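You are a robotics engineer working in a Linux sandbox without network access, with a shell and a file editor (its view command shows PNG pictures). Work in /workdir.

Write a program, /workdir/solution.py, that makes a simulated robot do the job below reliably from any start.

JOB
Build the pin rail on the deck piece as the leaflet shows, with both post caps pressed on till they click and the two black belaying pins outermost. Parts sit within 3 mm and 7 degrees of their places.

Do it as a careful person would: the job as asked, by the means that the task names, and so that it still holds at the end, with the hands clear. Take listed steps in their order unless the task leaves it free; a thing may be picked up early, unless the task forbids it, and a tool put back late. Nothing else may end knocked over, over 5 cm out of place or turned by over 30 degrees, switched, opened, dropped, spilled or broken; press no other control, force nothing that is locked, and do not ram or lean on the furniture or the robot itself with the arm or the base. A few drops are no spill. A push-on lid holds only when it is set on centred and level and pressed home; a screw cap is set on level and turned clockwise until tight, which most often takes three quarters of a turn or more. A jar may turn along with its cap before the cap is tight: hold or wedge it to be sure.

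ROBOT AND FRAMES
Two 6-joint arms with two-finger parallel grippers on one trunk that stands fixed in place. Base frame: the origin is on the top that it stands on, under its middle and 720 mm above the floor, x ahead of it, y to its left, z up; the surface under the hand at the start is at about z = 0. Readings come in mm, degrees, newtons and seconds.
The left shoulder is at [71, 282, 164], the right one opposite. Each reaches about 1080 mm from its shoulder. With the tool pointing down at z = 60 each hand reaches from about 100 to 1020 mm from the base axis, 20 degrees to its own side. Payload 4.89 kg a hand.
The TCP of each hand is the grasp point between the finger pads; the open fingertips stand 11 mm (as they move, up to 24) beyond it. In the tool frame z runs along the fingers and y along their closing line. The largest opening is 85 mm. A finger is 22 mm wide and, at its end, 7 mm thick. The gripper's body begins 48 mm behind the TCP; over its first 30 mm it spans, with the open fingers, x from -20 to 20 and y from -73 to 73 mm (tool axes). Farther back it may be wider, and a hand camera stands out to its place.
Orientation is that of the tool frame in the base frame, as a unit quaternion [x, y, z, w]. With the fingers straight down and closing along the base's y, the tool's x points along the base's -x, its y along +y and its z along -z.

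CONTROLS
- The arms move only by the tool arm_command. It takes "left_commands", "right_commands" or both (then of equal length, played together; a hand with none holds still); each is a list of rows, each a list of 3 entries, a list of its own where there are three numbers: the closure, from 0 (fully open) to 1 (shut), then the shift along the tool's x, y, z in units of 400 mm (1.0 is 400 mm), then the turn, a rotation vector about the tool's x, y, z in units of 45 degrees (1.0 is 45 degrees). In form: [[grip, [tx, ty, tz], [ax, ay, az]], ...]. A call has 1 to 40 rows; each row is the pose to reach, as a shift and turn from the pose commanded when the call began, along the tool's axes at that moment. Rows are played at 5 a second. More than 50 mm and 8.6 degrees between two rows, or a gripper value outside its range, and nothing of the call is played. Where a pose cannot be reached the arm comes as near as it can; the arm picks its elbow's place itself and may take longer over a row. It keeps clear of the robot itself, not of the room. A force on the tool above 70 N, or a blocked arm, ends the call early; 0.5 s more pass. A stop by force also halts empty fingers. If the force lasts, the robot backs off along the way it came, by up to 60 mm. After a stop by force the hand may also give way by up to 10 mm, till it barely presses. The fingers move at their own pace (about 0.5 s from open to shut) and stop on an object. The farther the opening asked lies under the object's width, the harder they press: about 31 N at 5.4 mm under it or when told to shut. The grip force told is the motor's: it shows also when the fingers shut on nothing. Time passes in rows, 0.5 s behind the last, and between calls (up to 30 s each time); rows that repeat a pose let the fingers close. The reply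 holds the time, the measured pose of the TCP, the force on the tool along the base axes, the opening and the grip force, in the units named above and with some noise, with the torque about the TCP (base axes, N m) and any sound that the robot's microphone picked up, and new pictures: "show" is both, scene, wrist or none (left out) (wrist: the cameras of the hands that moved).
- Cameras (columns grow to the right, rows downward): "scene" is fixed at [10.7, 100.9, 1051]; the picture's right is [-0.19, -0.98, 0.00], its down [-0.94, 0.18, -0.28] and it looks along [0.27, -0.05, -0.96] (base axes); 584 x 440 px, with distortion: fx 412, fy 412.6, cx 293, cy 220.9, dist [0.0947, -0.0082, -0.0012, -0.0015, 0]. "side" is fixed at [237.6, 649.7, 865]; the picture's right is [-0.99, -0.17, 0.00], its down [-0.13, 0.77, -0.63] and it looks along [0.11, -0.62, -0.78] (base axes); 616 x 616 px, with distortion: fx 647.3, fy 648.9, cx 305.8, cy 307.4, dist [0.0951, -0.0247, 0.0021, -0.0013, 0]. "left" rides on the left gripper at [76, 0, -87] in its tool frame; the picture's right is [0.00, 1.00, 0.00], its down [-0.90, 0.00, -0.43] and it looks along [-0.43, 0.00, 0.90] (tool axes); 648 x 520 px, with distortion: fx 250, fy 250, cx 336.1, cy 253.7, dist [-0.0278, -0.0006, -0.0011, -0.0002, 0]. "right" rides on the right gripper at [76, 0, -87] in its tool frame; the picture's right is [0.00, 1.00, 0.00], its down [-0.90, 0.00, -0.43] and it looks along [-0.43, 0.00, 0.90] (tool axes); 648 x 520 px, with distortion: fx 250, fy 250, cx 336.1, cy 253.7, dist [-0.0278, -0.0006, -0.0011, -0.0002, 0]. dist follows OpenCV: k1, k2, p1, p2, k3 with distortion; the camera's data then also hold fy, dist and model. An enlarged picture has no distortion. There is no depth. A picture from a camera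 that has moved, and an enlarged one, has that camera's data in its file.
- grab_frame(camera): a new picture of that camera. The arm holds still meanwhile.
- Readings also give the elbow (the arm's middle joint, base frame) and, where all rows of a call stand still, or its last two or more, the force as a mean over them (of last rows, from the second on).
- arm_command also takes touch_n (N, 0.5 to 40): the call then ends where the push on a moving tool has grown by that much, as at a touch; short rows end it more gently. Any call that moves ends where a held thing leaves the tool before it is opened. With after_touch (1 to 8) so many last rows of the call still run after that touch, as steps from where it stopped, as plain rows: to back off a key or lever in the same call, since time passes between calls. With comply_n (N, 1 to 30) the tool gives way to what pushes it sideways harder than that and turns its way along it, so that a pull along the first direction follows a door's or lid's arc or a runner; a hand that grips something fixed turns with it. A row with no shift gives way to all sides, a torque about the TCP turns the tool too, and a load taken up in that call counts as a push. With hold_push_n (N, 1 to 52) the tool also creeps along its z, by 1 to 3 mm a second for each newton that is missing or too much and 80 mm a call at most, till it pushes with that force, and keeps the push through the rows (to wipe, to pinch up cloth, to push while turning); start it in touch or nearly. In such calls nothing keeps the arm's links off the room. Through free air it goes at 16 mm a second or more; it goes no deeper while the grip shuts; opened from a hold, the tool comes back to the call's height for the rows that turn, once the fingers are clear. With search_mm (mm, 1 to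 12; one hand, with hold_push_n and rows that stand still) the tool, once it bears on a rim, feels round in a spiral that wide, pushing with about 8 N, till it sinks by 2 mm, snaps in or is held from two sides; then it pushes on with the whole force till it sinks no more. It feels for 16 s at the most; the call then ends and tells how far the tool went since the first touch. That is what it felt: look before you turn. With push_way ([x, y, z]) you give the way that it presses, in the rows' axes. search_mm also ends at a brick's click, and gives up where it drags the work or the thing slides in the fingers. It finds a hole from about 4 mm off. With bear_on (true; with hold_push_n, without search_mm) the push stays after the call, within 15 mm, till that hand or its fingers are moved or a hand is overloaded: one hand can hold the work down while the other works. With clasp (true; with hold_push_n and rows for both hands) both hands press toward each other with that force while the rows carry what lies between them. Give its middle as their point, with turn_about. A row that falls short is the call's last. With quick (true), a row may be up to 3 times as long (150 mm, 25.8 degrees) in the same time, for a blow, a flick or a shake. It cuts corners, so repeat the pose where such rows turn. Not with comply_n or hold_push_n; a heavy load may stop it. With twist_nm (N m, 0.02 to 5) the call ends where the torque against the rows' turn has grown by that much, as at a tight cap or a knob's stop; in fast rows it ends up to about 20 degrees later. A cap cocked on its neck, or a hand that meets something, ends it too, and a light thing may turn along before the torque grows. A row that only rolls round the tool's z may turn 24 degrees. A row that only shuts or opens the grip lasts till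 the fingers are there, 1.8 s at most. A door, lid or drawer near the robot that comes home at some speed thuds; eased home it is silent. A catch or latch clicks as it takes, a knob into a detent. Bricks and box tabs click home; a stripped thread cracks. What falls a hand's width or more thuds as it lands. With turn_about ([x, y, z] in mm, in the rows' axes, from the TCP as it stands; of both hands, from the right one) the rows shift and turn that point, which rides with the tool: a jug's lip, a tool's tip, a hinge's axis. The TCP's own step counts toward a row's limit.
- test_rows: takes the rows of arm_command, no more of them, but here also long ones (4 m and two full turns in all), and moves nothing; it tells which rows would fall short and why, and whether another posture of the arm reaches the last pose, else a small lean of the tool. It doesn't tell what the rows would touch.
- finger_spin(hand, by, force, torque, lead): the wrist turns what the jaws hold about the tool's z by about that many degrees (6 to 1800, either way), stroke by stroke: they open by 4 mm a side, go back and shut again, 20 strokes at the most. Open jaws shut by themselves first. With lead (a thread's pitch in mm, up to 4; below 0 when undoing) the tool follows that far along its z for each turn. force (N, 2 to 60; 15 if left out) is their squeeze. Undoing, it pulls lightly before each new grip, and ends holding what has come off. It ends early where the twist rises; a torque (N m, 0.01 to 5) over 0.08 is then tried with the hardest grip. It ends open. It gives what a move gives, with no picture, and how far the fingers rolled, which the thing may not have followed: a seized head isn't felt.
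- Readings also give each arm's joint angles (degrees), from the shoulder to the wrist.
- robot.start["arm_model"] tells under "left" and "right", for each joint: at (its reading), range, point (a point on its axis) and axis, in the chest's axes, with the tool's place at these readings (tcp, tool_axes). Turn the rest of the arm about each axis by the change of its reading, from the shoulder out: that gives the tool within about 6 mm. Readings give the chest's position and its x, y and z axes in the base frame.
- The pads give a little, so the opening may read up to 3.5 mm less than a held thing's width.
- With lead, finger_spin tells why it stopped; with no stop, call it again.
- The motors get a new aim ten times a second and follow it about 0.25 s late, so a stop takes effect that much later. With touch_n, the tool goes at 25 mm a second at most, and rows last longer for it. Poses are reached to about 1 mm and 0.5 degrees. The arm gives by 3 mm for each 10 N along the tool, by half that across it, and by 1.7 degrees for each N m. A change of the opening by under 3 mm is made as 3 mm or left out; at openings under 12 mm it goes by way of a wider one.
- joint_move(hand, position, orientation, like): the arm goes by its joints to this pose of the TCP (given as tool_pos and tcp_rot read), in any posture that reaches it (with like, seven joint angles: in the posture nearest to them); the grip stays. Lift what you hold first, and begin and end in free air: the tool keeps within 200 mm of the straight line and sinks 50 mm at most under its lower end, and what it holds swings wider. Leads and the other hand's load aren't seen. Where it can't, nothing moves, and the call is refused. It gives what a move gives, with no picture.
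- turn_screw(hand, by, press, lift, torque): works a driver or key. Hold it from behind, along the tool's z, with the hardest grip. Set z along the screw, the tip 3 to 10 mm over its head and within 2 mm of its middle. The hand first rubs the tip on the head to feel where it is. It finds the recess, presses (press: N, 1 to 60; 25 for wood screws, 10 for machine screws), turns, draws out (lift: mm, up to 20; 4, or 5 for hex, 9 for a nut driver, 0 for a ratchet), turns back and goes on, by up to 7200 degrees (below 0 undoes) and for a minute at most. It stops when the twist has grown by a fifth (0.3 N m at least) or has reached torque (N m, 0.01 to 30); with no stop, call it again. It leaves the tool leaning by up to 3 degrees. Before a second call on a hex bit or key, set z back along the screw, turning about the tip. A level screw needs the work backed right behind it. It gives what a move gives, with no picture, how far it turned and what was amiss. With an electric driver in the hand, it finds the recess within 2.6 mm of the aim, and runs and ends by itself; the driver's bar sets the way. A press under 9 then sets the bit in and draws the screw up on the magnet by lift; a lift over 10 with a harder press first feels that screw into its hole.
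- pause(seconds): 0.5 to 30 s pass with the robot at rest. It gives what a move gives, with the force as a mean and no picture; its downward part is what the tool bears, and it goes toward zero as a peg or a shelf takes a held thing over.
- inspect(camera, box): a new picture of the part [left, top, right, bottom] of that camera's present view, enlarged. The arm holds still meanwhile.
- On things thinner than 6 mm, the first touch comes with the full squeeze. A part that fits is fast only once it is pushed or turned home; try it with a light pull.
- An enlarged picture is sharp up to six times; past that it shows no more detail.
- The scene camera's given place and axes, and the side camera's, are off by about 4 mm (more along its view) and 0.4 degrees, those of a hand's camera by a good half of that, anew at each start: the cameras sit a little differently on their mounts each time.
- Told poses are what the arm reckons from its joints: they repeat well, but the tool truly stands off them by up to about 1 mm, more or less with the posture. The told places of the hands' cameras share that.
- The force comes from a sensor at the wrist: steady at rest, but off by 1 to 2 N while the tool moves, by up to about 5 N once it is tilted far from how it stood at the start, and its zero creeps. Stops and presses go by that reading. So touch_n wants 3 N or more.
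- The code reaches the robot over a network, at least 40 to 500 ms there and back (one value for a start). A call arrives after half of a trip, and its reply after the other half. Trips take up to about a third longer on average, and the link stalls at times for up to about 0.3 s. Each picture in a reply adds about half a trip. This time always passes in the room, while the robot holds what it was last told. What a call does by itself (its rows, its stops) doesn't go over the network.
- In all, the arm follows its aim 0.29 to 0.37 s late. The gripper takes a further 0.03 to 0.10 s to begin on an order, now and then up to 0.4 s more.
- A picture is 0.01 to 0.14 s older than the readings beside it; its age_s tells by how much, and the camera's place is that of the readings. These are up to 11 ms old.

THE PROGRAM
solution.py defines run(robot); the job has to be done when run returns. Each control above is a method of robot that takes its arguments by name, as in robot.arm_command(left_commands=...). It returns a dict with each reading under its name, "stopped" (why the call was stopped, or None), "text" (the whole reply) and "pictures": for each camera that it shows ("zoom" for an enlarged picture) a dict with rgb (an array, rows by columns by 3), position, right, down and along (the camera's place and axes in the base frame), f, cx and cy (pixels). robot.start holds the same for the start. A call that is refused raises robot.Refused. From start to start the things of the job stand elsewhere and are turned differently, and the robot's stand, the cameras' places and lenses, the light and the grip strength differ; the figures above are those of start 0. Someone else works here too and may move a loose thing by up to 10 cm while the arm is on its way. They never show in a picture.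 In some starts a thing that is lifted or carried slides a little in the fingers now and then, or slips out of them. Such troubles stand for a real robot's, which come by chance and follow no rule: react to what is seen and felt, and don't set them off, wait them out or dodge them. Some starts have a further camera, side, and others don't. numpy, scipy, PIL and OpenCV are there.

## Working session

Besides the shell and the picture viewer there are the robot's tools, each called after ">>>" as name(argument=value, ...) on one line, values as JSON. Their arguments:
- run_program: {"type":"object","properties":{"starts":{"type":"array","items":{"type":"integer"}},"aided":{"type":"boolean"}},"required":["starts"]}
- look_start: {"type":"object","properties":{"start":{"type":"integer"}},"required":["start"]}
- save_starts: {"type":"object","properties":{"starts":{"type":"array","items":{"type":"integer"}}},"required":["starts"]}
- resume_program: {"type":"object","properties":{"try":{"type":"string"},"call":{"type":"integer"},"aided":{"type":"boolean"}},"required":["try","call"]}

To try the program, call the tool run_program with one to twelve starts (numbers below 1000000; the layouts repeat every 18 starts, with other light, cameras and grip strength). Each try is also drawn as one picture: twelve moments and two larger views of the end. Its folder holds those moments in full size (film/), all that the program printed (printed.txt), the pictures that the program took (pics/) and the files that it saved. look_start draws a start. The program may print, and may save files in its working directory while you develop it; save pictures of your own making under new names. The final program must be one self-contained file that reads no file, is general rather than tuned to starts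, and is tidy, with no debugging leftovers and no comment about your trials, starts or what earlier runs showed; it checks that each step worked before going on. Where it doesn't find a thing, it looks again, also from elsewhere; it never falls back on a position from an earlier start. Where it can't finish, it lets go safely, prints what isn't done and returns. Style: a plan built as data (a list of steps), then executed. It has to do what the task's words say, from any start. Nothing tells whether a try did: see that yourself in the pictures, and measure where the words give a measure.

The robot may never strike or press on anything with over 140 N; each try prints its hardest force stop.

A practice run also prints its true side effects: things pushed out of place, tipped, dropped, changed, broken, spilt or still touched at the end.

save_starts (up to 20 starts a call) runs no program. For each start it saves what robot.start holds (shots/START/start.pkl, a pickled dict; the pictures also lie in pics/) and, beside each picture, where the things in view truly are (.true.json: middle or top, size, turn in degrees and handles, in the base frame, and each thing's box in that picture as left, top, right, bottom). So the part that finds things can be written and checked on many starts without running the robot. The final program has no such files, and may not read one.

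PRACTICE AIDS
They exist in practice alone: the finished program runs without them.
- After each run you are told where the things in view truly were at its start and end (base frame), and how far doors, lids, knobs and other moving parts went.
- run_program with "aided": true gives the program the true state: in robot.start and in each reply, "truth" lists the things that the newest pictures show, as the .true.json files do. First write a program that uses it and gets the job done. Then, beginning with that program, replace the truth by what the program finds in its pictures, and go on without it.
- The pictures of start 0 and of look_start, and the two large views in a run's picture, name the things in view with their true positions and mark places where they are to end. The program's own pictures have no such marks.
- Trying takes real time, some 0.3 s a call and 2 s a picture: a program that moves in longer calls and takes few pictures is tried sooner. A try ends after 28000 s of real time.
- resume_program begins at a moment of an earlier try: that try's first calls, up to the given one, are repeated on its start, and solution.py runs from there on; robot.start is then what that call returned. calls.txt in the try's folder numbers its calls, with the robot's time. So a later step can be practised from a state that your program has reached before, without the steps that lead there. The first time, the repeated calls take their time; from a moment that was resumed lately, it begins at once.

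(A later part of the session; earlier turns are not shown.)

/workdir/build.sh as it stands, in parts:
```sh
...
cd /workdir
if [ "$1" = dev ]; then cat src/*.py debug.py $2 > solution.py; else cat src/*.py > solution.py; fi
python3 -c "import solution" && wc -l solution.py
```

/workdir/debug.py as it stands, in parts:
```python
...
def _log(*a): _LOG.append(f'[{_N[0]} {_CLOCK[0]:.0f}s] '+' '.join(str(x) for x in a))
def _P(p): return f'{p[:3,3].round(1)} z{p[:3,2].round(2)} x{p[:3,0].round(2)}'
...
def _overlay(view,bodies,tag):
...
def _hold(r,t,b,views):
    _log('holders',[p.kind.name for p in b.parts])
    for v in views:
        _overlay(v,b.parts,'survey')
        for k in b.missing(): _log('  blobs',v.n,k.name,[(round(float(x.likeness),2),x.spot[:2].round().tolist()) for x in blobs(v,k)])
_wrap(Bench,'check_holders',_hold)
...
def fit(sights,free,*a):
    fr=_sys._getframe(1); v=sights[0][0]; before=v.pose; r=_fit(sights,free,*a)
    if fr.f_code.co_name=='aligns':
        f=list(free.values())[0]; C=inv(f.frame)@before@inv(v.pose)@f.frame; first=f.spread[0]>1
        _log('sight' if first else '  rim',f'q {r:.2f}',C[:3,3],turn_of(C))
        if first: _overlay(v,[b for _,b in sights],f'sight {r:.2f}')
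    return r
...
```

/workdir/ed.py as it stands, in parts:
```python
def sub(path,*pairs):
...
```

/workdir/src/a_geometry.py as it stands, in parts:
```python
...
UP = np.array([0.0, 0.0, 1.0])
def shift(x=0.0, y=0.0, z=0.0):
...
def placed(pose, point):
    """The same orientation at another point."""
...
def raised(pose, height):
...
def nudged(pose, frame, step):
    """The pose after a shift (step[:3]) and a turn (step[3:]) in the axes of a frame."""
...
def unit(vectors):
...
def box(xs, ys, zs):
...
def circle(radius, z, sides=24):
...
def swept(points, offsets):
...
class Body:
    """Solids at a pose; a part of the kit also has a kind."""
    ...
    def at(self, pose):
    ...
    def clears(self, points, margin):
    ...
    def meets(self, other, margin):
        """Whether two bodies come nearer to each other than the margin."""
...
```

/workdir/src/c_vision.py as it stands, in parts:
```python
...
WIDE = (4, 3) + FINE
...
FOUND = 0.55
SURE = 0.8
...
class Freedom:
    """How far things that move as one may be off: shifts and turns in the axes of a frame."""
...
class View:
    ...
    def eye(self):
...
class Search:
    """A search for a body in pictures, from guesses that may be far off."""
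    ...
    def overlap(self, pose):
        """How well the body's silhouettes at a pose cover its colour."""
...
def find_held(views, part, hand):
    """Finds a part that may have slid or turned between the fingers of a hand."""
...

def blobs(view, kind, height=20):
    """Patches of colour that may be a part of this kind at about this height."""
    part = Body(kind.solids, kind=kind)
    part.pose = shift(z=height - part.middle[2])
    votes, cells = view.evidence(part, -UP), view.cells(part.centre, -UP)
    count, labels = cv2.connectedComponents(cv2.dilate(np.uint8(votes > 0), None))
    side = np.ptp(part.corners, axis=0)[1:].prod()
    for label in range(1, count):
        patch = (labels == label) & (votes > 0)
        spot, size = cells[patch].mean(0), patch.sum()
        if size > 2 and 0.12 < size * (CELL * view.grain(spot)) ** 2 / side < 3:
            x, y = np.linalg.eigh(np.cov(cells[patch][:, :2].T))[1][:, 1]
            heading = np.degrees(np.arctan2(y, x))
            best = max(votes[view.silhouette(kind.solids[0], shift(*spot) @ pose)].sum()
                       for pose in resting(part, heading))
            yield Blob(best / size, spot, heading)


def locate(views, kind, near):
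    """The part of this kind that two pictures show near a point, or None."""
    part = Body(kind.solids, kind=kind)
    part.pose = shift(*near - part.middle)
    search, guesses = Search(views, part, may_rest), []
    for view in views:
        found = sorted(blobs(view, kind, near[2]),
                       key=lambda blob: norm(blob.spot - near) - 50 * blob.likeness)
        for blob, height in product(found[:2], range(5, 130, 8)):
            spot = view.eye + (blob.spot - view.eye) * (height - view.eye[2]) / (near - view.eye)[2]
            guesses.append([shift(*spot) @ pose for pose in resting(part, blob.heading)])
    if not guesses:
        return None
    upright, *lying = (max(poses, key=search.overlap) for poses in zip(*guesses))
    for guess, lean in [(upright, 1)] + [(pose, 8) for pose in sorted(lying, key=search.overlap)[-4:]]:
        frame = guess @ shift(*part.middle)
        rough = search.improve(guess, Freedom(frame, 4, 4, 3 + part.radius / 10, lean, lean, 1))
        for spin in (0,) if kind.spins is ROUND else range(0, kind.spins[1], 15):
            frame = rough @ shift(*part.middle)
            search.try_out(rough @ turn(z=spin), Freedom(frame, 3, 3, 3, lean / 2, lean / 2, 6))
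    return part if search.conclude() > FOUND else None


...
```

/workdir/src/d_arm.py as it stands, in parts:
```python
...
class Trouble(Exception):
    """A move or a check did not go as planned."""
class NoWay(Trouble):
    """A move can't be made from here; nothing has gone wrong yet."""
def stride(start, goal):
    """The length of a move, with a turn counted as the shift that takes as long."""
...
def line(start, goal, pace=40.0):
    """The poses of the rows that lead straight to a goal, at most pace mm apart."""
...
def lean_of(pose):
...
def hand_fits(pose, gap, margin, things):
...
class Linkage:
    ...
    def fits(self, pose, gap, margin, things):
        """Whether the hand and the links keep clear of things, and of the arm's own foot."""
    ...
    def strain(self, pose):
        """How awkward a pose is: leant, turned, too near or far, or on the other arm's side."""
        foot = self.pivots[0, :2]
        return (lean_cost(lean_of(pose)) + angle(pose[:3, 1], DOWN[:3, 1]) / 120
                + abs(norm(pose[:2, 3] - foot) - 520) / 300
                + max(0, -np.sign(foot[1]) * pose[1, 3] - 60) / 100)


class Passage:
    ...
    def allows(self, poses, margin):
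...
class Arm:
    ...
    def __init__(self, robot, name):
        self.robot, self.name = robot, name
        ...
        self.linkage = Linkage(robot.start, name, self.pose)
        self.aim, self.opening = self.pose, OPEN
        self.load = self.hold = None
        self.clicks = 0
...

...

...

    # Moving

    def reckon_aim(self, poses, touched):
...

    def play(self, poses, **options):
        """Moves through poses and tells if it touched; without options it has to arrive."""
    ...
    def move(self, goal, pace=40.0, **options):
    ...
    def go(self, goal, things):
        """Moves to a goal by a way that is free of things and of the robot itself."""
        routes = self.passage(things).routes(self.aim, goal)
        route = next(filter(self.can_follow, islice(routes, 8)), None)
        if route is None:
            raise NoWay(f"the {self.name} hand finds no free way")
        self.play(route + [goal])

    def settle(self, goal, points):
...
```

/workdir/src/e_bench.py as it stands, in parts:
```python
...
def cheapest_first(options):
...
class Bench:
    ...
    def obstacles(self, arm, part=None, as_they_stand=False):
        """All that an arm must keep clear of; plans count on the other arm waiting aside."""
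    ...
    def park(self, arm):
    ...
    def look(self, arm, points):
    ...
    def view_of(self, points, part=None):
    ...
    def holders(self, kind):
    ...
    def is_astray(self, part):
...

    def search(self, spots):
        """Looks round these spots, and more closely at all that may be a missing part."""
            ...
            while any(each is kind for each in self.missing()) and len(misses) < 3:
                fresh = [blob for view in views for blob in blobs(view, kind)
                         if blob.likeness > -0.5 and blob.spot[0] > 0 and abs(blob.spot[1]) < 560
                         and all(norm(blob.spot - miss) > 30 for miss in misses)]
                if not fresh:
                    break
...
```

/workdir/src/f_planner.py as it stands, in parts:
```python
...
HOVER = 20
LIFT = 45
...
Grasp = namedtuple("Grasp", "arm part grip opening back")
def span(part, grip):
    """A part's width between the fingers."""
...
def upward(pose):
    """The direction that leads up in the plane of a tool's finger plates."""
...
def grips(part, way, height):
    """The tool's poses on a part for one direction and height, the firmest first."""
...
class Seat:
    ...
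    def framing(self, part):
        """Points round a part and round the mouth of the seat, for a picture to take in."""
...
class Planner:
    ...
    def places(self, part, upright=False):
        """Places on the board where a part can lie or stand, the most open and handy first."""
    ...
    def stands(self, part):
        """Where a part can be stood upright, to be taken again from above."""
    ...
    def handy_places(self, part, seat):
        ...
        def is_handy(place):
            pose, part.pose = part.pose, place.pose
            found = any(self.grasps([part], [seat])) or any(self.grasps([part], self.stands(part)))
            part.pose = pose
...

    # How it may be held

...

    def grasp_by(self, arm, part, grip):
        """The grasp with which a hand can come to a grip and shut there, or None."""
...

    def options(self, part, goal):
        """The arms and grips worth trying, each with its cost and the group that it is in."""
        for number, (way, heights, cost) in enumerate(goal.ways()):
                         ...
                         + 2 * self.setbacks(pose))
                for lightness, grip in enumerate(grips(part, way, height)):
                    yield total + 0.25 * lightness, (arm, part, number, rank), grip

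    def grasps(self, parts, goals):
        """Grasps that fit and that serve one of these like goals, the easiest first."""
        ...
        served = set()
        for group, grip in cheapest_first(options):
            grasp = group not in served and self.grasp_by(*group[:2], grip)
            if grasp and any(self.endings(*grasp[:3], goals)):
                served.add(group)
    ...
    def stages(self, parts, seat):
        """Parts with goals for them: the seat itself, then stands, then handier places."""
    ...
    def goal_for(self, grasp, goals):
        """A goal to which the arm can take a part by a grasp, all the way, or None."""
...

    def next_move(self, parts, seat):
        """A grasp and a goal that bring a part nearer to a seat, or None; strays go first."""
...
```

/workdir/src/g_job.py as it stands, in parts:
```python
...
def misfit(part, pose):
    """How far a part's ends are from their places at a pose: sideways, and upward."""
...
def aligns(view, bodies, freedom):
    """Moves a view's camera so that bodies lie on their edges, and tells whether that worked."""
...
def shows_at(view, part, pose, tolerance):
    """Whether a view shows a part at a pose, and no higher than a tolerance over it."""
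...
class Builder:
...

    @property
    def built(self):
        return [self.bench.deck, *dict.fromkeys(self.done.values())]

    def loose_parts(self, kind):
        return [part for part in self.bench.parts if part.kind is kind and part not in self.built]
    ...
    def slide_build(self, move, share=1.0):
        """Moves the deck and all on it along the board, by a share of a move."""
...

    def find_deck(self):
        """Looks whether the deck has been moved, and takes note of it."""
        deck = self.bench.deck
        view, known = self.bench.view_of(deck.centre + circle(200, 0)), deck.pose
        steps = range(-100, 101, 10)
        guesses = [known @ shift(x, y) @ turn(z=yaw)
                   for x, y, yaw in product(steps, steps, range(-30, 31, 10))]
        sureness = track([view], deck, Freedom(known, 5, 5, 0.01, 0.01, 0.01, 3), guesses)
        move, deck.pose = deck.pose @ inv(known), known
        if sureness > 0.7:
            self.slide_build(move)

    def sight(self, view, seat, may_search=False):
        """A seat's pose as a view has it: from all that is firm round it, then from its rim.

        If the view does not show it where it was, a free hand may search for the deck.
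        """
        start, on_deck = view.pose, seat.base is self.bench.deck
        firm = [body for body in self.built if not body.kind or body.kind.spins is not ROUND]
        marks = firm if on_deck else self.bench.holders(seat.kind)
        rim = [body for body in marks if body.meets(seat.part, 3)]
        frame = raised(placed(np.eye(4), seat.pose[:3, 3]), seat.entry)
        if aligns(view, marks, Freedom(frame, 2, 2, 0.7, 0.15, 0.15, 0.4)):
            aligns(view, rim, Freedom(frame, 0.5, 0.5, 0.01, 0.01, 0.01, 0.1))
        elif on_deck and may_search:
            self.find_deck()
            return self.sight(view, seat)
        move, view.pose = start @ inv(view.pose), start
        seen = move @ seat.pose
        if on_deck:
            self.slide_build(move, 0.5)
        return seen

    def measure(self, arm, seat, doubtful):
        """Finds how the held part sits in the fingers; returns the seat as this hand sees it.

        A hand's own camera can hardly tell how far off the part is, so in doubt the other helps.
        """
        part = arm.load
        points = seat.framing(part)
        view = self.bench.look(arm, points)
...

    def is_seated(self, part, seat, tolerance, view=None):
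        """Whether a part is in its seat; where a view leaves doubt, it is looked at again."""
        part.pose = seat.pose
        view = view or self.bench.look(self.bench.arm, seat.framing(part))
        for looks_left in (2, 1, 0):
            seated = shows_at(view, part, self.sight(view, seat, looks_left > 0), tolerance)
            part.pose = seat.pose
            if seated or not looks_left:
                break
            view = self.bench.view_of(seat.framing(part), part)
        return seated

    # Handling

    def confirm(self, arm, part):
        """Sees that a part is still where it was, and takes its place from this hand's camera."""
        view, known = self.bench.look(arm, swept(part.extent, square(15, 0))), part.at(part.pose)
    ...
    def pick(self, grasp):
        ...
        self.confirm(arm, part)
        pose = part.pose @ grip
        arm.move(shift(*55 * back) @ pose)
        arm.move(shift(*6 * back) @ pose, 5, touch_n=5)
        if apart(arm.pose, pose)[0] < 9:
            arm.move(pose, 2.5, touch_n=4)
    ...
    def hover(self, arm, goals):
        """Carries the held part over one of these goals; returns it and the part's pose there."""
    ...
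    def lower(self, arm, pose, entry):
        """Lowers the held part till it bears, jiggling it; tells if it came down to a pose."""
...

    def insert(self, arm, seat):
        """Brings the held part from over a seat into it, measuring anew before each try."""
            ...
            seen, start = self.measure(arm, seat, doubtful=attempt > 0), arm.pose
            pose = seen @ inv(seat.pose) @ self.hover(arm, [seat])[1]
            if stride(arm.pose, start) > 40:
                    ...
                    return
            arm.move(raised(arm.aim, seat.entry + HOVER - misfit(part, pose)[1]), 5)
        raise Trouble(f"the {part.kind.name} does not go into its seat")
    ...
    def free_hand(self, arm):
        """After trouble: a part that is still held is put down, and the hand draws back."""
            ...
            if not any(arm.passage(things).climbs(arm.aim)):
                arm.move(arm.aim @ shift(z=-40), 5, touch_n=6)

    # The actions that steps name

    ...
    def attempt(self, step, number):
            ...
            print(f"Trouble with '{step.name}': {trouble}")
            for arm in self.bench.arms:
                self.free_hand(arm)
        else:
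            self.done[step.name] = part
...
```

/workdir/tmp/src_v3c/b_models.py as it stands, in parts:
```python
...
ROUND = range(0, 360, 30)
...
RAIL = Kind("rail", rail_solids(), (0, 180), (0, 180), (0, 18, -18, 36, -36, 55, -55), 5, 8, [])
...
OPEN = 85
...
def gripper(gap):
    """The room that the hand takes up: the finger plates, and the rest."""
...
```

View /workdir/tmp/m.png

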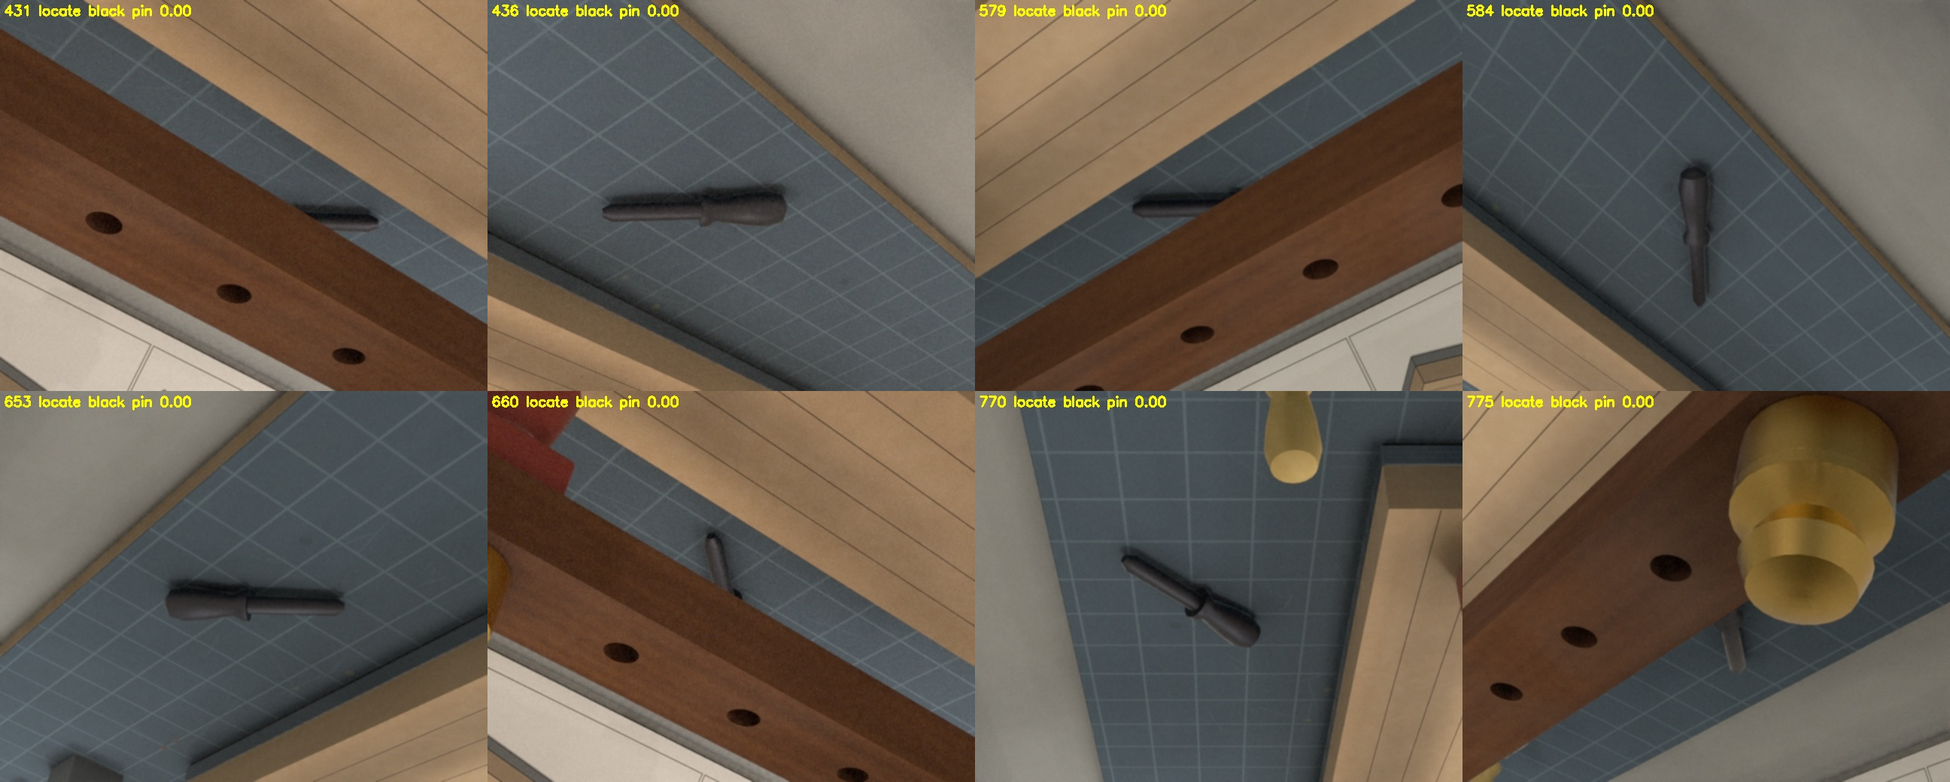

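```bash
cd /workdir && cp -r src tmp/src_v3d && python3 - <<'EOF'
from ed import *
span('src/g_job.py','    def find_deck(self):','    def is_seated(','''    def find_deck(self):
        """Looks whether the deck has been moved with all that is on it, and takes note of it."""
        deck, steps = self.bench.deck, np.linspace(-1, 1, 15)
        view, known = self.bench.view_of(deck.centre + circle(220, 40)), deck.pose
        view.blockers = [body for body in view.blockers if body not in self.built]
        searches = [Search([view], body) for body in self.firm]
        view.blockers += self.built
        for far, yaws in ((105, range(-32, 33, 8)), (14, range(-6, 7, 2))):
            moves = [nudged(np.eye(4), deck.pose, (x, y, 0, 0, 0, yaw))
                     for x, y, yaw in product(far * steps, far * steps, yaws)]
            self.slide_build(max(moves, key=lambda move: sum(
                search.overlap(move @ search.body.pose) for search in searches)))
        free = dict.fromkeys(self.built, Freedom(deck.pose, 5, 5, 0.01, 0.001, 0.001, 3))
        if fit([(view, body) for body in self.firm], free, (8, 6) + WIDE) < 0.7:
            self.slide_build(known @ inv(deck.pose))

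    def sight(self, view, seat):
        """A seat's pose as a view has it, or None: from all that is firm round it, then its rim."""
        start, on_deck = view.pose, seat.base is self.bench.deck
        marks = self.firm if on_deck else self.bench.holders(seat.kind)
        rim = [body for body in marks if body.meets(seat.part, 3)] or marks
        frame = raised(placed(np.eye(4), seat.pose[:3, 3]), seat.entry)
        if not aligns(view, marks, Freedom(frame, 2, 2, 0.7, 0.15, 0.15, 0.4)):
            return None
        aligns(view, rim, Freedom(frame, 0.5, 0.5, 0.01, 0.01, 0.01, 0.1))
        move, view.pose = start @ inv(view.pose), start
        seen = move @ seat.pose
        if on_deck:
            self.slide_build(move, 0.5)
        return seen

    def measure(self, arm, seat, doubtful):
        """Finds how the held part sits in the fingers; returns the seat as this hand sees it.

        A hand's own camera can hardly tell how far off the part is, so in doubt the other helps.
        """
        part = arm.load
        points = seat.framing(part)
        view = self.bench.look(arm, points)
        expected = part.pose = arm.pose @ arm.hold
        sureness = find_held([view], part, arm.pose)
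        seen = self.sight(view, seat)
        leaning = part.kind is not RAIL and lean_of(arm.pose) > 10
        if doubtful or leaning or sureness < SURE or norm(misfit(part, expected)) > 2.5:
            with suppress(NoWay):
                other = self.bench.view_of(swept(points, box(*3 * [(-15, 15)])), part)
                if seen is not None and (also := self.sight(other, seat)) is not None:
                    other.pose = seen @ inv(also) @ other.pose
                part.pose = expected
                sureness = find_held([view, other], part, arm.pose)
        if sureness < FOUND:
            raise Trouble(f"the {part.kind.name} is not to be made out in the fingers")
        arm.hold = inv(arm.pose) @ part.pose
        return seen

''')
span('src/g_job.py','''        part.pose = seat.pose
        view = view or''','''    # Handling''','''        part.pose = seat.pose
        view = view or self.bench.look(self.bench.arm, seat.framing(part))
        for looks_left in (2, 1, 0):
            seen = self.sight(view, seat)
            if seen is None:
                self.find_deck()
            part.pose = seat.pose
            if seen is not None and shows_at(view, part, seen, tolerance):
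                return True
            if looks_left:
                view = self.bench.view_of(seat.framing(part), part)
        return False

''')
span('src/g_job.py','''            pose = seen @ inv(seat.pose) @ self.hover(arm, [seat])[1]''','''            arm.move(raised(arm.aim, seat.entry + HOVER - misfit''','''            if seen is None:
                self.find_deck()
            _, pose = self.hover(arm, [seat])
            if seen is None or stride(arm.pose, start) > 40:
                continue
            pose = seen @ inv(seat.pose) @ pose
            if self.lower(arm, pose, seat.entry) and self.is_home(arm, seat, seen):
                return
''')
sub('src/g_job.py','''    def insert(self, arm, seat):''','''    def is_home(self, arm, seat, seen):
        """Whether the held part shows in its seat; if it bends the seat aside, the hand yields."""
        view = self.bench.look(arm, seat.framing(arm.load))
        pushed = self.sight(view, seat)
        if not shows_at(view, arm.load, seen if pushed is None else pushed, 3):
            return False
        if pushed is not None and norm(relief := (seen - pushed)[:2, 3]) > 1:
            arm.move(shift(*relief) @ arm.aim)
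        return True

    def insert(self, arm, seat):''','''    def loose_parts(self, kind):''','''    @property
    def firm(self):
        return [body for body in self.built if not body.kind or body.kind.spins is not ROUND]

    def loose_parts(self, kind):''','''                arm.move(arm.aim @ shift(z=-40), 5, touch_n=6)
''','''                arm.move(arm.aim @ shift(z=-40), 5, touch_n=6)
            self.bench.park(arm)
''','''            for arm in self.bench.arms:
                self.free_hand(arm)
''','''            for arm in sorted(self.bench.arms, key=lambda arm: bool(arm.load)):
                self.free_hand(arm)
''')
# arm
sub('src/d_arm.py','''        """Moves to a goal by a way that is free of things and of the robot itself."""
        routes = self.passage(things).routes(self.aim, goal)
        route = next(filter(self.can_follow, islice(routes, 8)), None)
        if route is None:
            raise NoWay(f"the {self.name} hand finds no free way")
        self.play(route + [goal])
''','''        """Moves to a goal by a way that is free of things and of the robot itself."""
        route = next(filter(self.can_follow, self.routes(goal, things)), None)
        if route is None:
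            raise NoWay(f"the {self.name} hand finds no free way")
        self.play(route + [goal])
        self.trail = route
''','''    # Moving
''','''    def routes(self, goal, things):
        """Ways to a goal; the last of them first lead back the way that the hand has come."""
        passage = self.passage(things)
        yield from islice(passage.routes(self.aim, goal), 8)
        back = line(self.aim, self.trail[-1], passage.pace) + self.trail[::-1]
        if passage.allows(back, -1):
            yield from (back + route for route in islice(passage.routes(back[-1], goal), 8))

    # Moving
''','''        self.aim, self.opening = self.pose, OPEN
''','''        self.aim, self.opening, self.trail = self.pose, OPEN, [self.pose]
''','''                + abs(norm(pose[:2, 3] - foot) - 520) / 300
''','''                + abs(norm(pose[:2, 3] - foot) - 520) / 300 + max(0, 150 - pose[0, 3]) / 25
''')
# planner
span('src/f_planner.py','''            found = any(self.grasps([part], [seat]))''','''    # How it may be held''','''            try:
                return any(self.move([part], goals, 4) for goals in (self.stands(part), [seat]))
            finally:
                part.pose = pose

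        return list(islice(filter(is_handy, self.places(part)[:40]), 8))

''')
span('src/f_planner.py','''    def next_move(self''',None,'''    def move(self, parts, goals, tries):
        """A grasp and a goal that go together, or None."""
        for grasp in islice(self.grasps(parts, goals), tries):
            if goal := self.goal_for(grasp, goals):
                return grasp, goal
        return None

    def next_move(self, parts, seat):
        """A move that brings one of these parts nearer to a seat, or None; strays go first."""
        strays = [part for part in parts if self.bench.is_astray(part)]
        for group in (strays, [part for part in parts if part not in strays]):
            for some, goals in self.stages(group, seat):
                if move := self.move(some, goals, 40):
                    return move
        return None


''')
# survey
sub('src/e_bench.py','''                fresh = [blob for view in views for blob in blobs(view, kind)
                         if blob.likeness > -0.5 and blob.spot[0] > 0 and abs(blob.spot[1]) < 560
                         and all(norm(blob.spot - miss) > 30 for miss in misses)]
''','''                fresh = [blob for blob in self.leads(views, kind)
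                         if all(norm(blob.spot - miss) > 30 for miss in misses)]
''','''    def search(self, spots):''','''    def leads(self, views, kind):
        """Patches that may be a part of this kind, on the bench or high up on another part."""
        for view in views:
            low = [blob for blob in blobs(view, kind, 20)
                   if blob.spot[0] > 0 and abs(blob.spot[1]) < 560]
            high = [blob for blob in blobs(view, kind, 120)
                    if not all(part.clears(blob.spot[None], 12) for part in self.parts)]
            yield from (blob for blob in low + high if blob.likeness > -0.5)

    def search(self, spots):''')
sub('src/c_vision.py','def blobs(view, kind, height=20):','def blobs(view, kind, height):','range(5, 130, 8)','range(5, 140, 8)')
sub('debug.py','for x in blobs(v,k)]','for x in b.leads([v],k)]','x.spot[:2].round()','x.spot.round()','''    if fr.f_code.co_name=='aligns':''','''    if fr.f_code.co_name=='find_deck': _log(f'deck q {r:.2f}',_P(sights[0][1].pose)); _overlay(v,[b for _,b in sights],f'deck {r:.2f}')
    if fr.f_code.co_name=='aligns':''')
EOF
python3 lg.py 025_start61 300 470 | grep -E "MOVE|locate|>>>|track|held" | sed 's/  */ /g' | cut -c1-240 | head -20; for s in 48 54; do for n in $(grep "touched something" runs/025_start$s/log.txt | sed 's/\[\([0-9]*\) .*/\1/'); do echo; python3 lg.py 025_start$s $((n-9)) $n | grep -v test | cut -c1-250; done; done | head -40
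```

```text
[305 492s] locate cap [422. 39. 20.] 1.2s [422.8 38.9 20.7] [422.8 38.8 8.5] z[-0. 0.01 1. ] x[ 1. -0.04 0. ] q 0.90 fill 0.98 err [-0.2 -1.1 -0.3]
[307 492s] MOVE cap 0.9s SEAT left tool [422.7 39. 35.2] z[ 0. -0.01 -1. ] x[-1. 0.04 -0. ] grip [-0. 0. 26.1] z[ 0. 0. -1.] x[-1. 0. -0.] 20 40 back [0. 0.01 1. ]
[310 500s] track cap 0.3s q 0.94 fill 1.00 [423.4 39.1 21.9] err [ 0.4 -0.9 0.9] inhand [ 0.2 0.2 85.39] [ -0.36 -0.01 -57.29]
[319 514s] held cap 0.5s q 0.87 fill 1.00 [330.9 -5.2 154.5] err [-0.1 -0.2 0.5] inhand [ 0.23 -0.01 25.8 ] [ 0.36 -0.07 -57.29]
[327 525s] >>> Done: set the right cap
[327 525s] MOVE cap 23.2s None
[327 525s] >>> Trouble with 'set the left cap': the cap lies where no hand can take it
[341 569s] locate cap [330. -38. 20.] 3.7s [328.5 -40.3 19.5] [327.6 -31.2 27.6] z[ 0.07 -0.75 -0.66] x[-0.84 0.31 -0.44] q 0.71 fill 1.00 err [ 0.5 -0.3 -1.5]
[341 569s] MOVE cap 23.4s None
[341 569s] >>> Trouble with 'set the left cap': the cap lies where no hand can take it
[345 600s] held deck 0.6s q 0.98 fill 1.00 [331.2 98.7 22. ] err [ 1.2 -1.3 -0. ] inhand [ 20.81 -0.04 277.1 ] [ -7.92 0.12 -56.75]
[359 624s] locate cap [327. -39. 20.] 3.5s None
[378 656s] locate cap [331. -41. 20.] 4.0s [329.9 -40.5 21.6] [329.7 -31.7 29.9] z[ 0.02 -0.73 -0.68] x[ 0.2 0.67 -0.71] q 0.64 fill 0.89 err [ 1.9 -0.5 0.6]
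[380 656s] MOVE cap 16.5s Place [420.7 31.5 18.9] z[ 0. 1. -0.] x[-0. -0. -1.] right tool [331. -50.5 40.2] z[-0.05 0.47 -0.88] x[-0.03 0.88 0.47] grip [-19.7 5.3 6.7] z[ 0.93 -0.25 0.26] x[ 0.25 -0.07 -0.97] 2
[384 687s] track cap 0.7s q 0.80 fill 1.00 [328.5 -39.6 23.1] err [0.5 0.4 2.1] inhand [-15.49 -1.1 69.44] [-54.97 -4.97 15.39]
[411 747s] locate cap [419. 42. 20.] 1.3s [419.6 44.9 18.9] [419.1 33.2 22. ] z[ 0.04 0.97 -0.26] x[ 0.06 -0.26 -0.96] q 0.83 fill 0.80 err [ 0.6 -0.1 0.9]
[413 747s] MOVE cap 4.8s Place [420.6 -11.3 8.9] z[0. 0. 1.] x[ 1. -0. -0.] right tool [418.6 54.2 38.5] z[ 0.03 -0.71 -0.71] x[-0.06 -0.71 0.7 ] grip [-21.6 0. 16. ] z[ 0.87 0. -0.5 ] x[-0.5 0. -0.87] 20 32 ba
[417 762s] track cap 0.3s q 0.89 fill 0.86 [419.3 45.1 18.7] err [0.3 0.1 0.7] inhand [-39.88 0.97 68.47] [-49.71 -0.42 -28.49]

[255 344s] MOVE cap 0.8s SEAT left tool [153.3 162.3 26.3] z[ 0. 0.01 -1. ] x[-1. -0.05 -0. ] grip [-0. 0. 26.1] z[ 0. 0. -1.] x[-1. 0. -0.] 20 32 back [ 0. -0.01 1. ]
[257 352s] cmd left 25 [153.8, 162.8, 86.7] F [0.0, -0.5, 0.4] gap 33.3
[258 352s] track cap 0.2s q 0.93 fill 0.97 [153.4 161.8 12.7] err [0.4 0.8 0.7] inhand [ 0.21 -1.77 86.43] [ 0.03 0.42 -57.29]
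[259 354s] cmd left 2 [153.6, 161.9, 81.9] F [-0.5, -0.7, 0.3] gap 33.3
[260 357s] cmd left 11 {'touch_n': 5} [153.8, 161.8, 32.7] F [0.1, -0.7, 0.1] gap 33.3
[261 358s] cmd left 4 {'touch_n': 4} [153.5, 161.8, 32.3] F [0.1, -0.9, 0.8] gap 33.3 stopped in row 3 (left hand): the force on the tool changed by as much
[262 359s] cmd left 3 [153.5, 161.8, 32.4] F [0.2, -1.0, 0.4] gap 33.3
[263 361s] cmd left 5 [153.7, 161.8, 71.4] F [-0.2, -0.4, -0.1] gap 33.3
[263 361s] >>> Trouble with 'set the right cap': the cap was not reached, as the fingers touched something

[301 424s] MOVE cap 0.7s SEAT left tool [153.3 162. 26.3] z[ 0. -0. -1.] x[-1. -0.05 -0. ] grip [-0. 0. 26.1] z[ 0. 0. -1.] x[-1. 0. -0.] 20 40 back [-0. 0. 1.]
[303 430s] cmd left 19 [152.8, 161.9, 86.3] F [0.4, -0.3, 0.4] gap 40.5
[304 430s] track cap 0.2s q 0.93 fill 0.97 [153.3 161.9 12.6] err [0.3 0.9 0.6] inhand [-0.37 -0.24 85.99] [ -0.08 -0.1 -57.3 ]
[305 432s] cmd left 2 [153.3, 162.3, 80.9] F [0.3, -0.3, 0.6] gap 40.5
[306 435s] cmd left 11 {'touch_n': 5} [153.7, 161.9, 32.4] F [-0.4, -0.2, 0.8] gap 40.5
[307 436s] cmd left 4 {'touch_n': 4} [153.6, 162.0, 31.3] F [-0.2, -0.2, 0.8] gap 40.5 stopped in row 3 (left hand): the force on the tool changed by as much
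[308 438s] cmd left 3 [153.6, 162.0, 31.3] F [-0.5, -0.1, 0.4] gap 40.5
[309 440s] cmd left 6 [153.0, 162.2, 71.3] F [0.1, -0.4, 0.0] gap 40.5
[309 440s] >>> Trouble with 'set the left cap': the cap was not reached, as the fingers touched something
[309 440s] >>> INJECT deck [17. 18. 0. 0. 0. -3.] set the left cap

[236 375s] MOVE cap 1.1s SEAT left tool [312.2 273.6 27.4] z[-0. -0. -1.] x[-0.02 -1. 0. ] grip [ 0. 1.5 27.1] z[ 0. 0. -1.] x[-0. -1. -0.] 20 40 back [ 0. -0. 1.]
[238 382s] cmd left 24 [312.5, 274.0, 87.3] F [0.4, -0.7, -0.1] gap 40.0
[239 382s] track cap 0.2s q 0.97 fill 0.98 [316.8 269.2 12.7] err [-0.2 -0.8 0.7] inhand [ 3.7 -4.54 86.71] [ -0.28 -0.04 -57.3 ]
[240 384s] cmd left 2 [317.3, 270.4, 81.9] F [0.3, -0.2, -0.1] gap 40.0
[241 387s] cmd left 11 {'touch_n': 5} [317.4, 270.6, 33.8] F [0.4, -0.3, -0.1] gap 40.0
[242 388s] cmd left 4 {'touch_n': 4} [317.4, 270.6, 31.2] F [0.3, -0.1, 0.9] gap 40.0 stopped in row 4 (left hand): the force on the tool changed by as much
[243 390s] cmd left 3 [317.4, 270.6, 31.2] F [0.4, -0.6, 0.4] gap 40.0
[244 392s] cmd left 6 [316.7, 270.6, 72.6] F [0.3, -0.6, -0.6] gap 40.0
[244 392s] >>> Trouble with 'set the left cap': the cap was not reached, as the fingers touched something
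```

```bash
cd /workdir && python3 - <<'EOF'
from ed import *
span('src/f_planner.py','    def grasp_by(self','    def options(','''    def grasp_by(self, arm, part, grip, play):
        """The grasp with which a hand can come to a grip, with so much play to each side, or None."""
        things, pose, width = self.bench.obstacles(arm, part), part.pose @ grip, span(part, grip)
        if (not arm.linkage.fits(pose, width, 0.7, things)
                or Body(gripper(width + 4), pose).meets(part, 1)):
            return None
        aside = play * unit(np.cross(UP, pose[:3, 1]))
        for back, more in product((upward(pose), -pose[:3, 2]), (20, 12, 7)):
            lifted = part.at(shift(*LIFT * back) @ part.pose)
            if (all(arm.linkage.fits(shift(*offset) @ pose, width + more + 2 * play, 0.7, things)
                    for offset in (aside, -aside, 15 * back, 35 * back, 60 * back))
                    and not any(lifted.meets(thing, 0) for thing in things)):
                return Grasp(arm, part, grip, width + more, back)
        return None

''')
sub('src/f_planner.py','''                for lightness, grip in enumerate(grips(part, way, height)):
                    yield total + 0.25 * lightness, (arm, part, number, rank), grip
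''','''                for (lightness, grip), play in product(enumerate(grips(part, way, height)), (2, 0)):
                    yield total + lightness / 4 - play / 2, (arm, part, number, rank), grip, play
''','''        """The arms and grips worth trying, each with its cost and the group that it is in."""''','''        """The grips worth trying: the cost of each, the group it is in, itself and its play."""''','''        for group, grip in cheapest_first(options):
            grasp = group not in served and self.grasp_by(*group[:2], grip)
''','''        for group, grip, play in cheapest_first(options):
            grasp = group not in served and self.grasp_by(*group[:2], grip, play)
''')
sub('src/g_job.py','''        pose = part.pose @ grip
        arm.move(shift(*55''','''        pose = part.pose @ grip
        if not hand_fits(pose, opening, -0.5, self.bench.obstacles(arm, part)):
            raise NoWay(f"seen closely, the {part.kind.name} leaves the fingers no room")
        arm.move(shift(*55''')
EOF
for s in 56 60; do for n in $(grep "not between" runs/025_start$s/log.txt | sed 's/\[\([0-9]*\) .*/\1/'); do echo; python3 lg.py 025_start$s $((n-11)) $n | grep -v -E "test|face" | cut -c1-250; python3 lg.py 025_start$s moves $((n-40)) $n | tail -n 3; done; done | head -40; python3 lg.py 025_start56 187 226 | grep -E "MOVE|held|hover|misfit|>>>" | cut -c1-200; python3 lg.py 025_start56 moves 187 230 | head -12
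```

```text
[282 507s] locate cap [291. 165. 20.] 1.3s [291.4 169.9 19.4] [291.5 170. 7.2] z[-0. -0. 1.] x[ 1. -0.08 0. ] q 0.88 fill 0.97 err [ 0.4 1.9 -1.6]
[284 507s] MOVE cap 0.9s SEAT left tool [291.4 169.9 35.6] z[ 0. 0. -1.] x[-1. 0.08 -0. ] grip [-0. 0. 26.1] z[ 0. 0. -1.] x[-1. 0. -0.] 20 40 back [-0. -0.01 1. ]
[286 514s] cmd left 14 [291.1, 170.0, 96.1] F [-0.1, 0.0, 0.6] gap 40.5
[287 514s] track cap 0.3s q 0.97 fill 1.00 [290.9 168.6 21.6] err [-0.1 0.6 0.6] inhand [ 0.38 -1.93 86.74] [ -0.13 0.11 -57.3 ]
[288 516s] cmd left 2 [290.6, 168.9, 90.4] F [0.1, 0.3, 0.2] gap 40.5
[289 519s] cmd left 11 {'touch_n': 5} [290.8, 168.4, 41.9] F [0.2, 0.6, 0.6] gap 40.5
[290 520s] cmd left 4 {'touch_n': 4} [290.9, 168.3, 35.7] F [0.1, 0.1, 0.2] gap 40.5
[291 522s] cmd left 3 [290.9, 168.3, 35.7] F [0.0, 0.1, 0.2] gap 0.0
[292 524s] cmd left 3 [290.9, 168.3, 35.7] F [0.2, 0.2, 0.3] gap 40.0
[293 526s] cmd left 6 [290.7, 168.4, 79.8] F [-0.1, 0.2, -0.1] gap 40.0
[293 526s] >>> Trouble with 'set the left cap': the cap was not between the fingers
264 469 post cap [298. 170.  83.] yaw 154.0 tilt 51
267 479 post cap [291. 168.  21.] yaw 172.0 tilt 0
289 519 post cap [238. 161.  21.] yaw 152.0 tilt 0

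[183 342s] locate cap [383. 68. 20.] 1.2s [383.7 69.7 21. ] [383.8 69.7 8.8] z[-0. 0.01 1. ] x[1. 0. 0.] q 0.90 fill 0.99 err [-0.3 -0.3 0. ]
[185 342s] MOVE cap 0.9s SEAT left tool [383.7 69.8 39.2] z[ 0. -0.01 -1. ] x[-1. -0. -0.] grip [-0. 0. 30.1] z[ 0. 0. -1.] x[-1. 0. -0.] 20 40 back [-0. 0.01 1. ]
[187 351s] cmd left 17 [383.8, 69.9, 99.0] F [0.0, -0.9, 1.6] gap 40.5
[188 351s] track cap 0.3s q 0.83 fill 0.75 [384. 69.7 22.3] err [ 0. -0.3 1.3] inhand [-0.28 0.53 89.09] [ -0.03 -0.32 -57.29]
[189 353s] cmd left 2 [383.6, 69.6, 94.8] F [-0.3, -0.2, 0.2] gap 40.5
[190 356s] cmd left 11 {'touch_n': 5} [384.1, 69.9, 44.9] F [0.4, -0.3, 0.6] gap 40.5
[191 358s] cmd left 4 {'touch_n': 4} [384.1, 69.7, 39.8] F [-0.3, -0.4, 0.5] gap 40.5
[192 360s] cmd left 3 [384.1, 69.7, 39.8] F [-0.2, -0.5, 0.6] gap 0.0
[193 362s] cmd left 3 [384.1, 69.7, 39.8] F [-0.2, -0.3, 0.5] gap 40.0
[194 364s] cmd left 6 [383.7, 69.8, 83.4] F [0.1, 0.4, 0.3] gap 40.0
[194 364s] >>> Trouble with 'set the right cap': the cap was not between the fingers
167 316 post cap [384.  70. 136.] yaw -45.0 tilt 0
168 317 post cap [384.  70.  21.] yaw -44.0 tilt 0
190 356 post cap [399. 147.  21.] yaw -48.0 tilt 0
[188 298s] MOVE cap 14.3s Place [307.5 170.5 19.2] z[-1. 0. 0.] x[-0. 0. -1.] left tool [184.9 67.1 31.3] z[ 0.03 -0. -1. ] x[-0.26 0.97 -0.01] grip [-19.5 0. 1.8] z[ 0.97 -0. 0.26] x[-0.26 0. 0.97] 2
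[200 338s] hover 0.9s [301. 170.7 80. ] z[ 0. 0. -1.] x[-1. 0. 0.] lean 0
[218 364s] MOVE cap 2.2s Place [420.2 60.4 8.9] z[ 0. -0. 1.] x[ 1. -0. -0.] left tool [288.4 169.2 38.5] z[ 0.69 0.21 -0.69] x[-0.71 -0.02 -0.71] grip [-20.9 5.6 16. ] z[ 0.84 -0.22 -0.5 ] x[ 0.48 -0
[226 383s] >>> Trouble with 'set the left cap': the hand has no room for the cap as it is held
196 328 post cap [183.  71.  54.] yaw -176.0 tilt 105
199 335 post cap [282. 153.  79.] yaw -112.0 tilt 105
200 338 post cap [297. 170.  58.] yaw -100.0 tilt 105
201 341 post cap [297. 170.  18.] yaw -100.0 tilt 104
226 383 post cap [297. 167.  63.] yaw -103.0 tilt 105
230 392 post cap [296. 170.  64.] yaw -42.0 tilt 60
```

```bash
cd /workdir; export OMP_NUM_THREADS=1; timeout 570 python3 fake.py n 0 1 2 3 4 5 6 7 8 > tmp/k1.txt 2>&1 & timeout 570 python3 fake.py n 9 10 11 12 13 14 15 16 17 > tmp/k2.txt 2>&1; wait; cat tmp/k1.txt tmp/k2.txt | sed 's/pin . low8 ->seat//g; s/post l low5 ->seat//g; s/  */ /g' | cut -c1-260 | head -40
```

```text
0 39s rows 1303 | | rail l lean4 low-7 ->place [80. 0.] rail l low-5 ->seat (15s) | cap l low-10 ->seat | cap l low-11 ->seat | | | | | | | | |
1 23s rows 1143 | | rail l low-5 ->seat | cap l low-10 ->seat | cap l low-10 ->seat | | | | | | | | |
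2 23s rows 1136 | | rail l lean15 low-10 ->seat | cap l low-10 ->seat | cap l low-10 ->seat | | | | | | | | |
3 26s rows 1174 | | rail l low-5 ->seat | cap l low-10 ->seat | cap l low-8 ->seat | | | | | | | pin l lean15 low6 ->seat lean15 help75/0.0 | |
4 24s rows 1143 | | rail l lean6 low-7 ->seat | cap l low-10 ->seat | cap l low-11 ->seat | | | | | | | | |
5 54s rows 1352 | | rail l lean8 low-8 ->seat | cap l low-10 ->seat | cap l low-3 ->place [-45. 220.] cap l lean15 low-7 ->place lean54 [-85. 220.] cap l low-10 ->seat (33s) | | | | | | | | |
6 27s rows 1313 | | rail r lean31 low-9 ->seat | cap l low-10 ->seat | cap l lean30 low-8 ->place lean39 [80. 55.] cap l low-10 ->seat | | | | | | | | |
7 57s rows 1339 | | rail l low-3 ->seat | cap l low-10 ->seat | cap l low-3 ->place [ 80. -55.] cap l lean15 low-7 ->place lean54 [ 80. -55.] cap l low-10 ->seat (36s) | | | | | | | | |
8 24s rows 1216 | | rail l lean7 low-7 ->seat | cap l lean15 low-10 ->seat lean15 help77/0.1 | cap l low-10 ->seat | | | | | | | | |
9 26s rows 1188 | | rail l low-5 ->seat | cap l low-10 ->seat | cap l low-11 ->seat | | | | | | | | |
10 24s rows 1091 | | rail l lean8 low-8 ->seat | cap l low-10 ->seat | cap l low-7 ->seat | | | | | | | | |
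11 25s rows 1148 | | rail l low-5 ->seat | cap l low-10 ->seat | cap l low-10 ->seat | | | | | | | | |
12 25s rows 1191 | | rail l lean7 low-7 ->seat | cap l low-10 ->seat | cap l low-10 ->seat | | | | | | | | |
13 27s rows 1187 | | rail l lean7 low-7 ->seat | cap l low-10 ->seat | cap l low-10 ->seat | | | | | | | | |
14 25s rows 1208 | | rail l low-5 ->seat | cap l low-10 ->seat | cap l lean15 low-10 ->seat lean15 help82/0.1 | | | | | | | | |
15 30s rows 1337 | | rail l low-5 ->seat | cap l low-11 ->seat | cap l lean15 low-7 ->seat lean15 help79/0.1 | | | | | | | | |
16 30s rows 1242 | | rail l low-5 ->seat | cap l low-10 ->seat | cap l lean15 low-10 ->seat lean15 help77/0.1 | | | | | | | | |
17 39s rows 1294 | | rail l lean8 low-8 ->place [80. 0.] rail l low-5 ->seat (15s) | cap l low-7 ->seat | cap l lean15 low-10 ->seat lean15 help77/0.2 | | | | | | | | |
```

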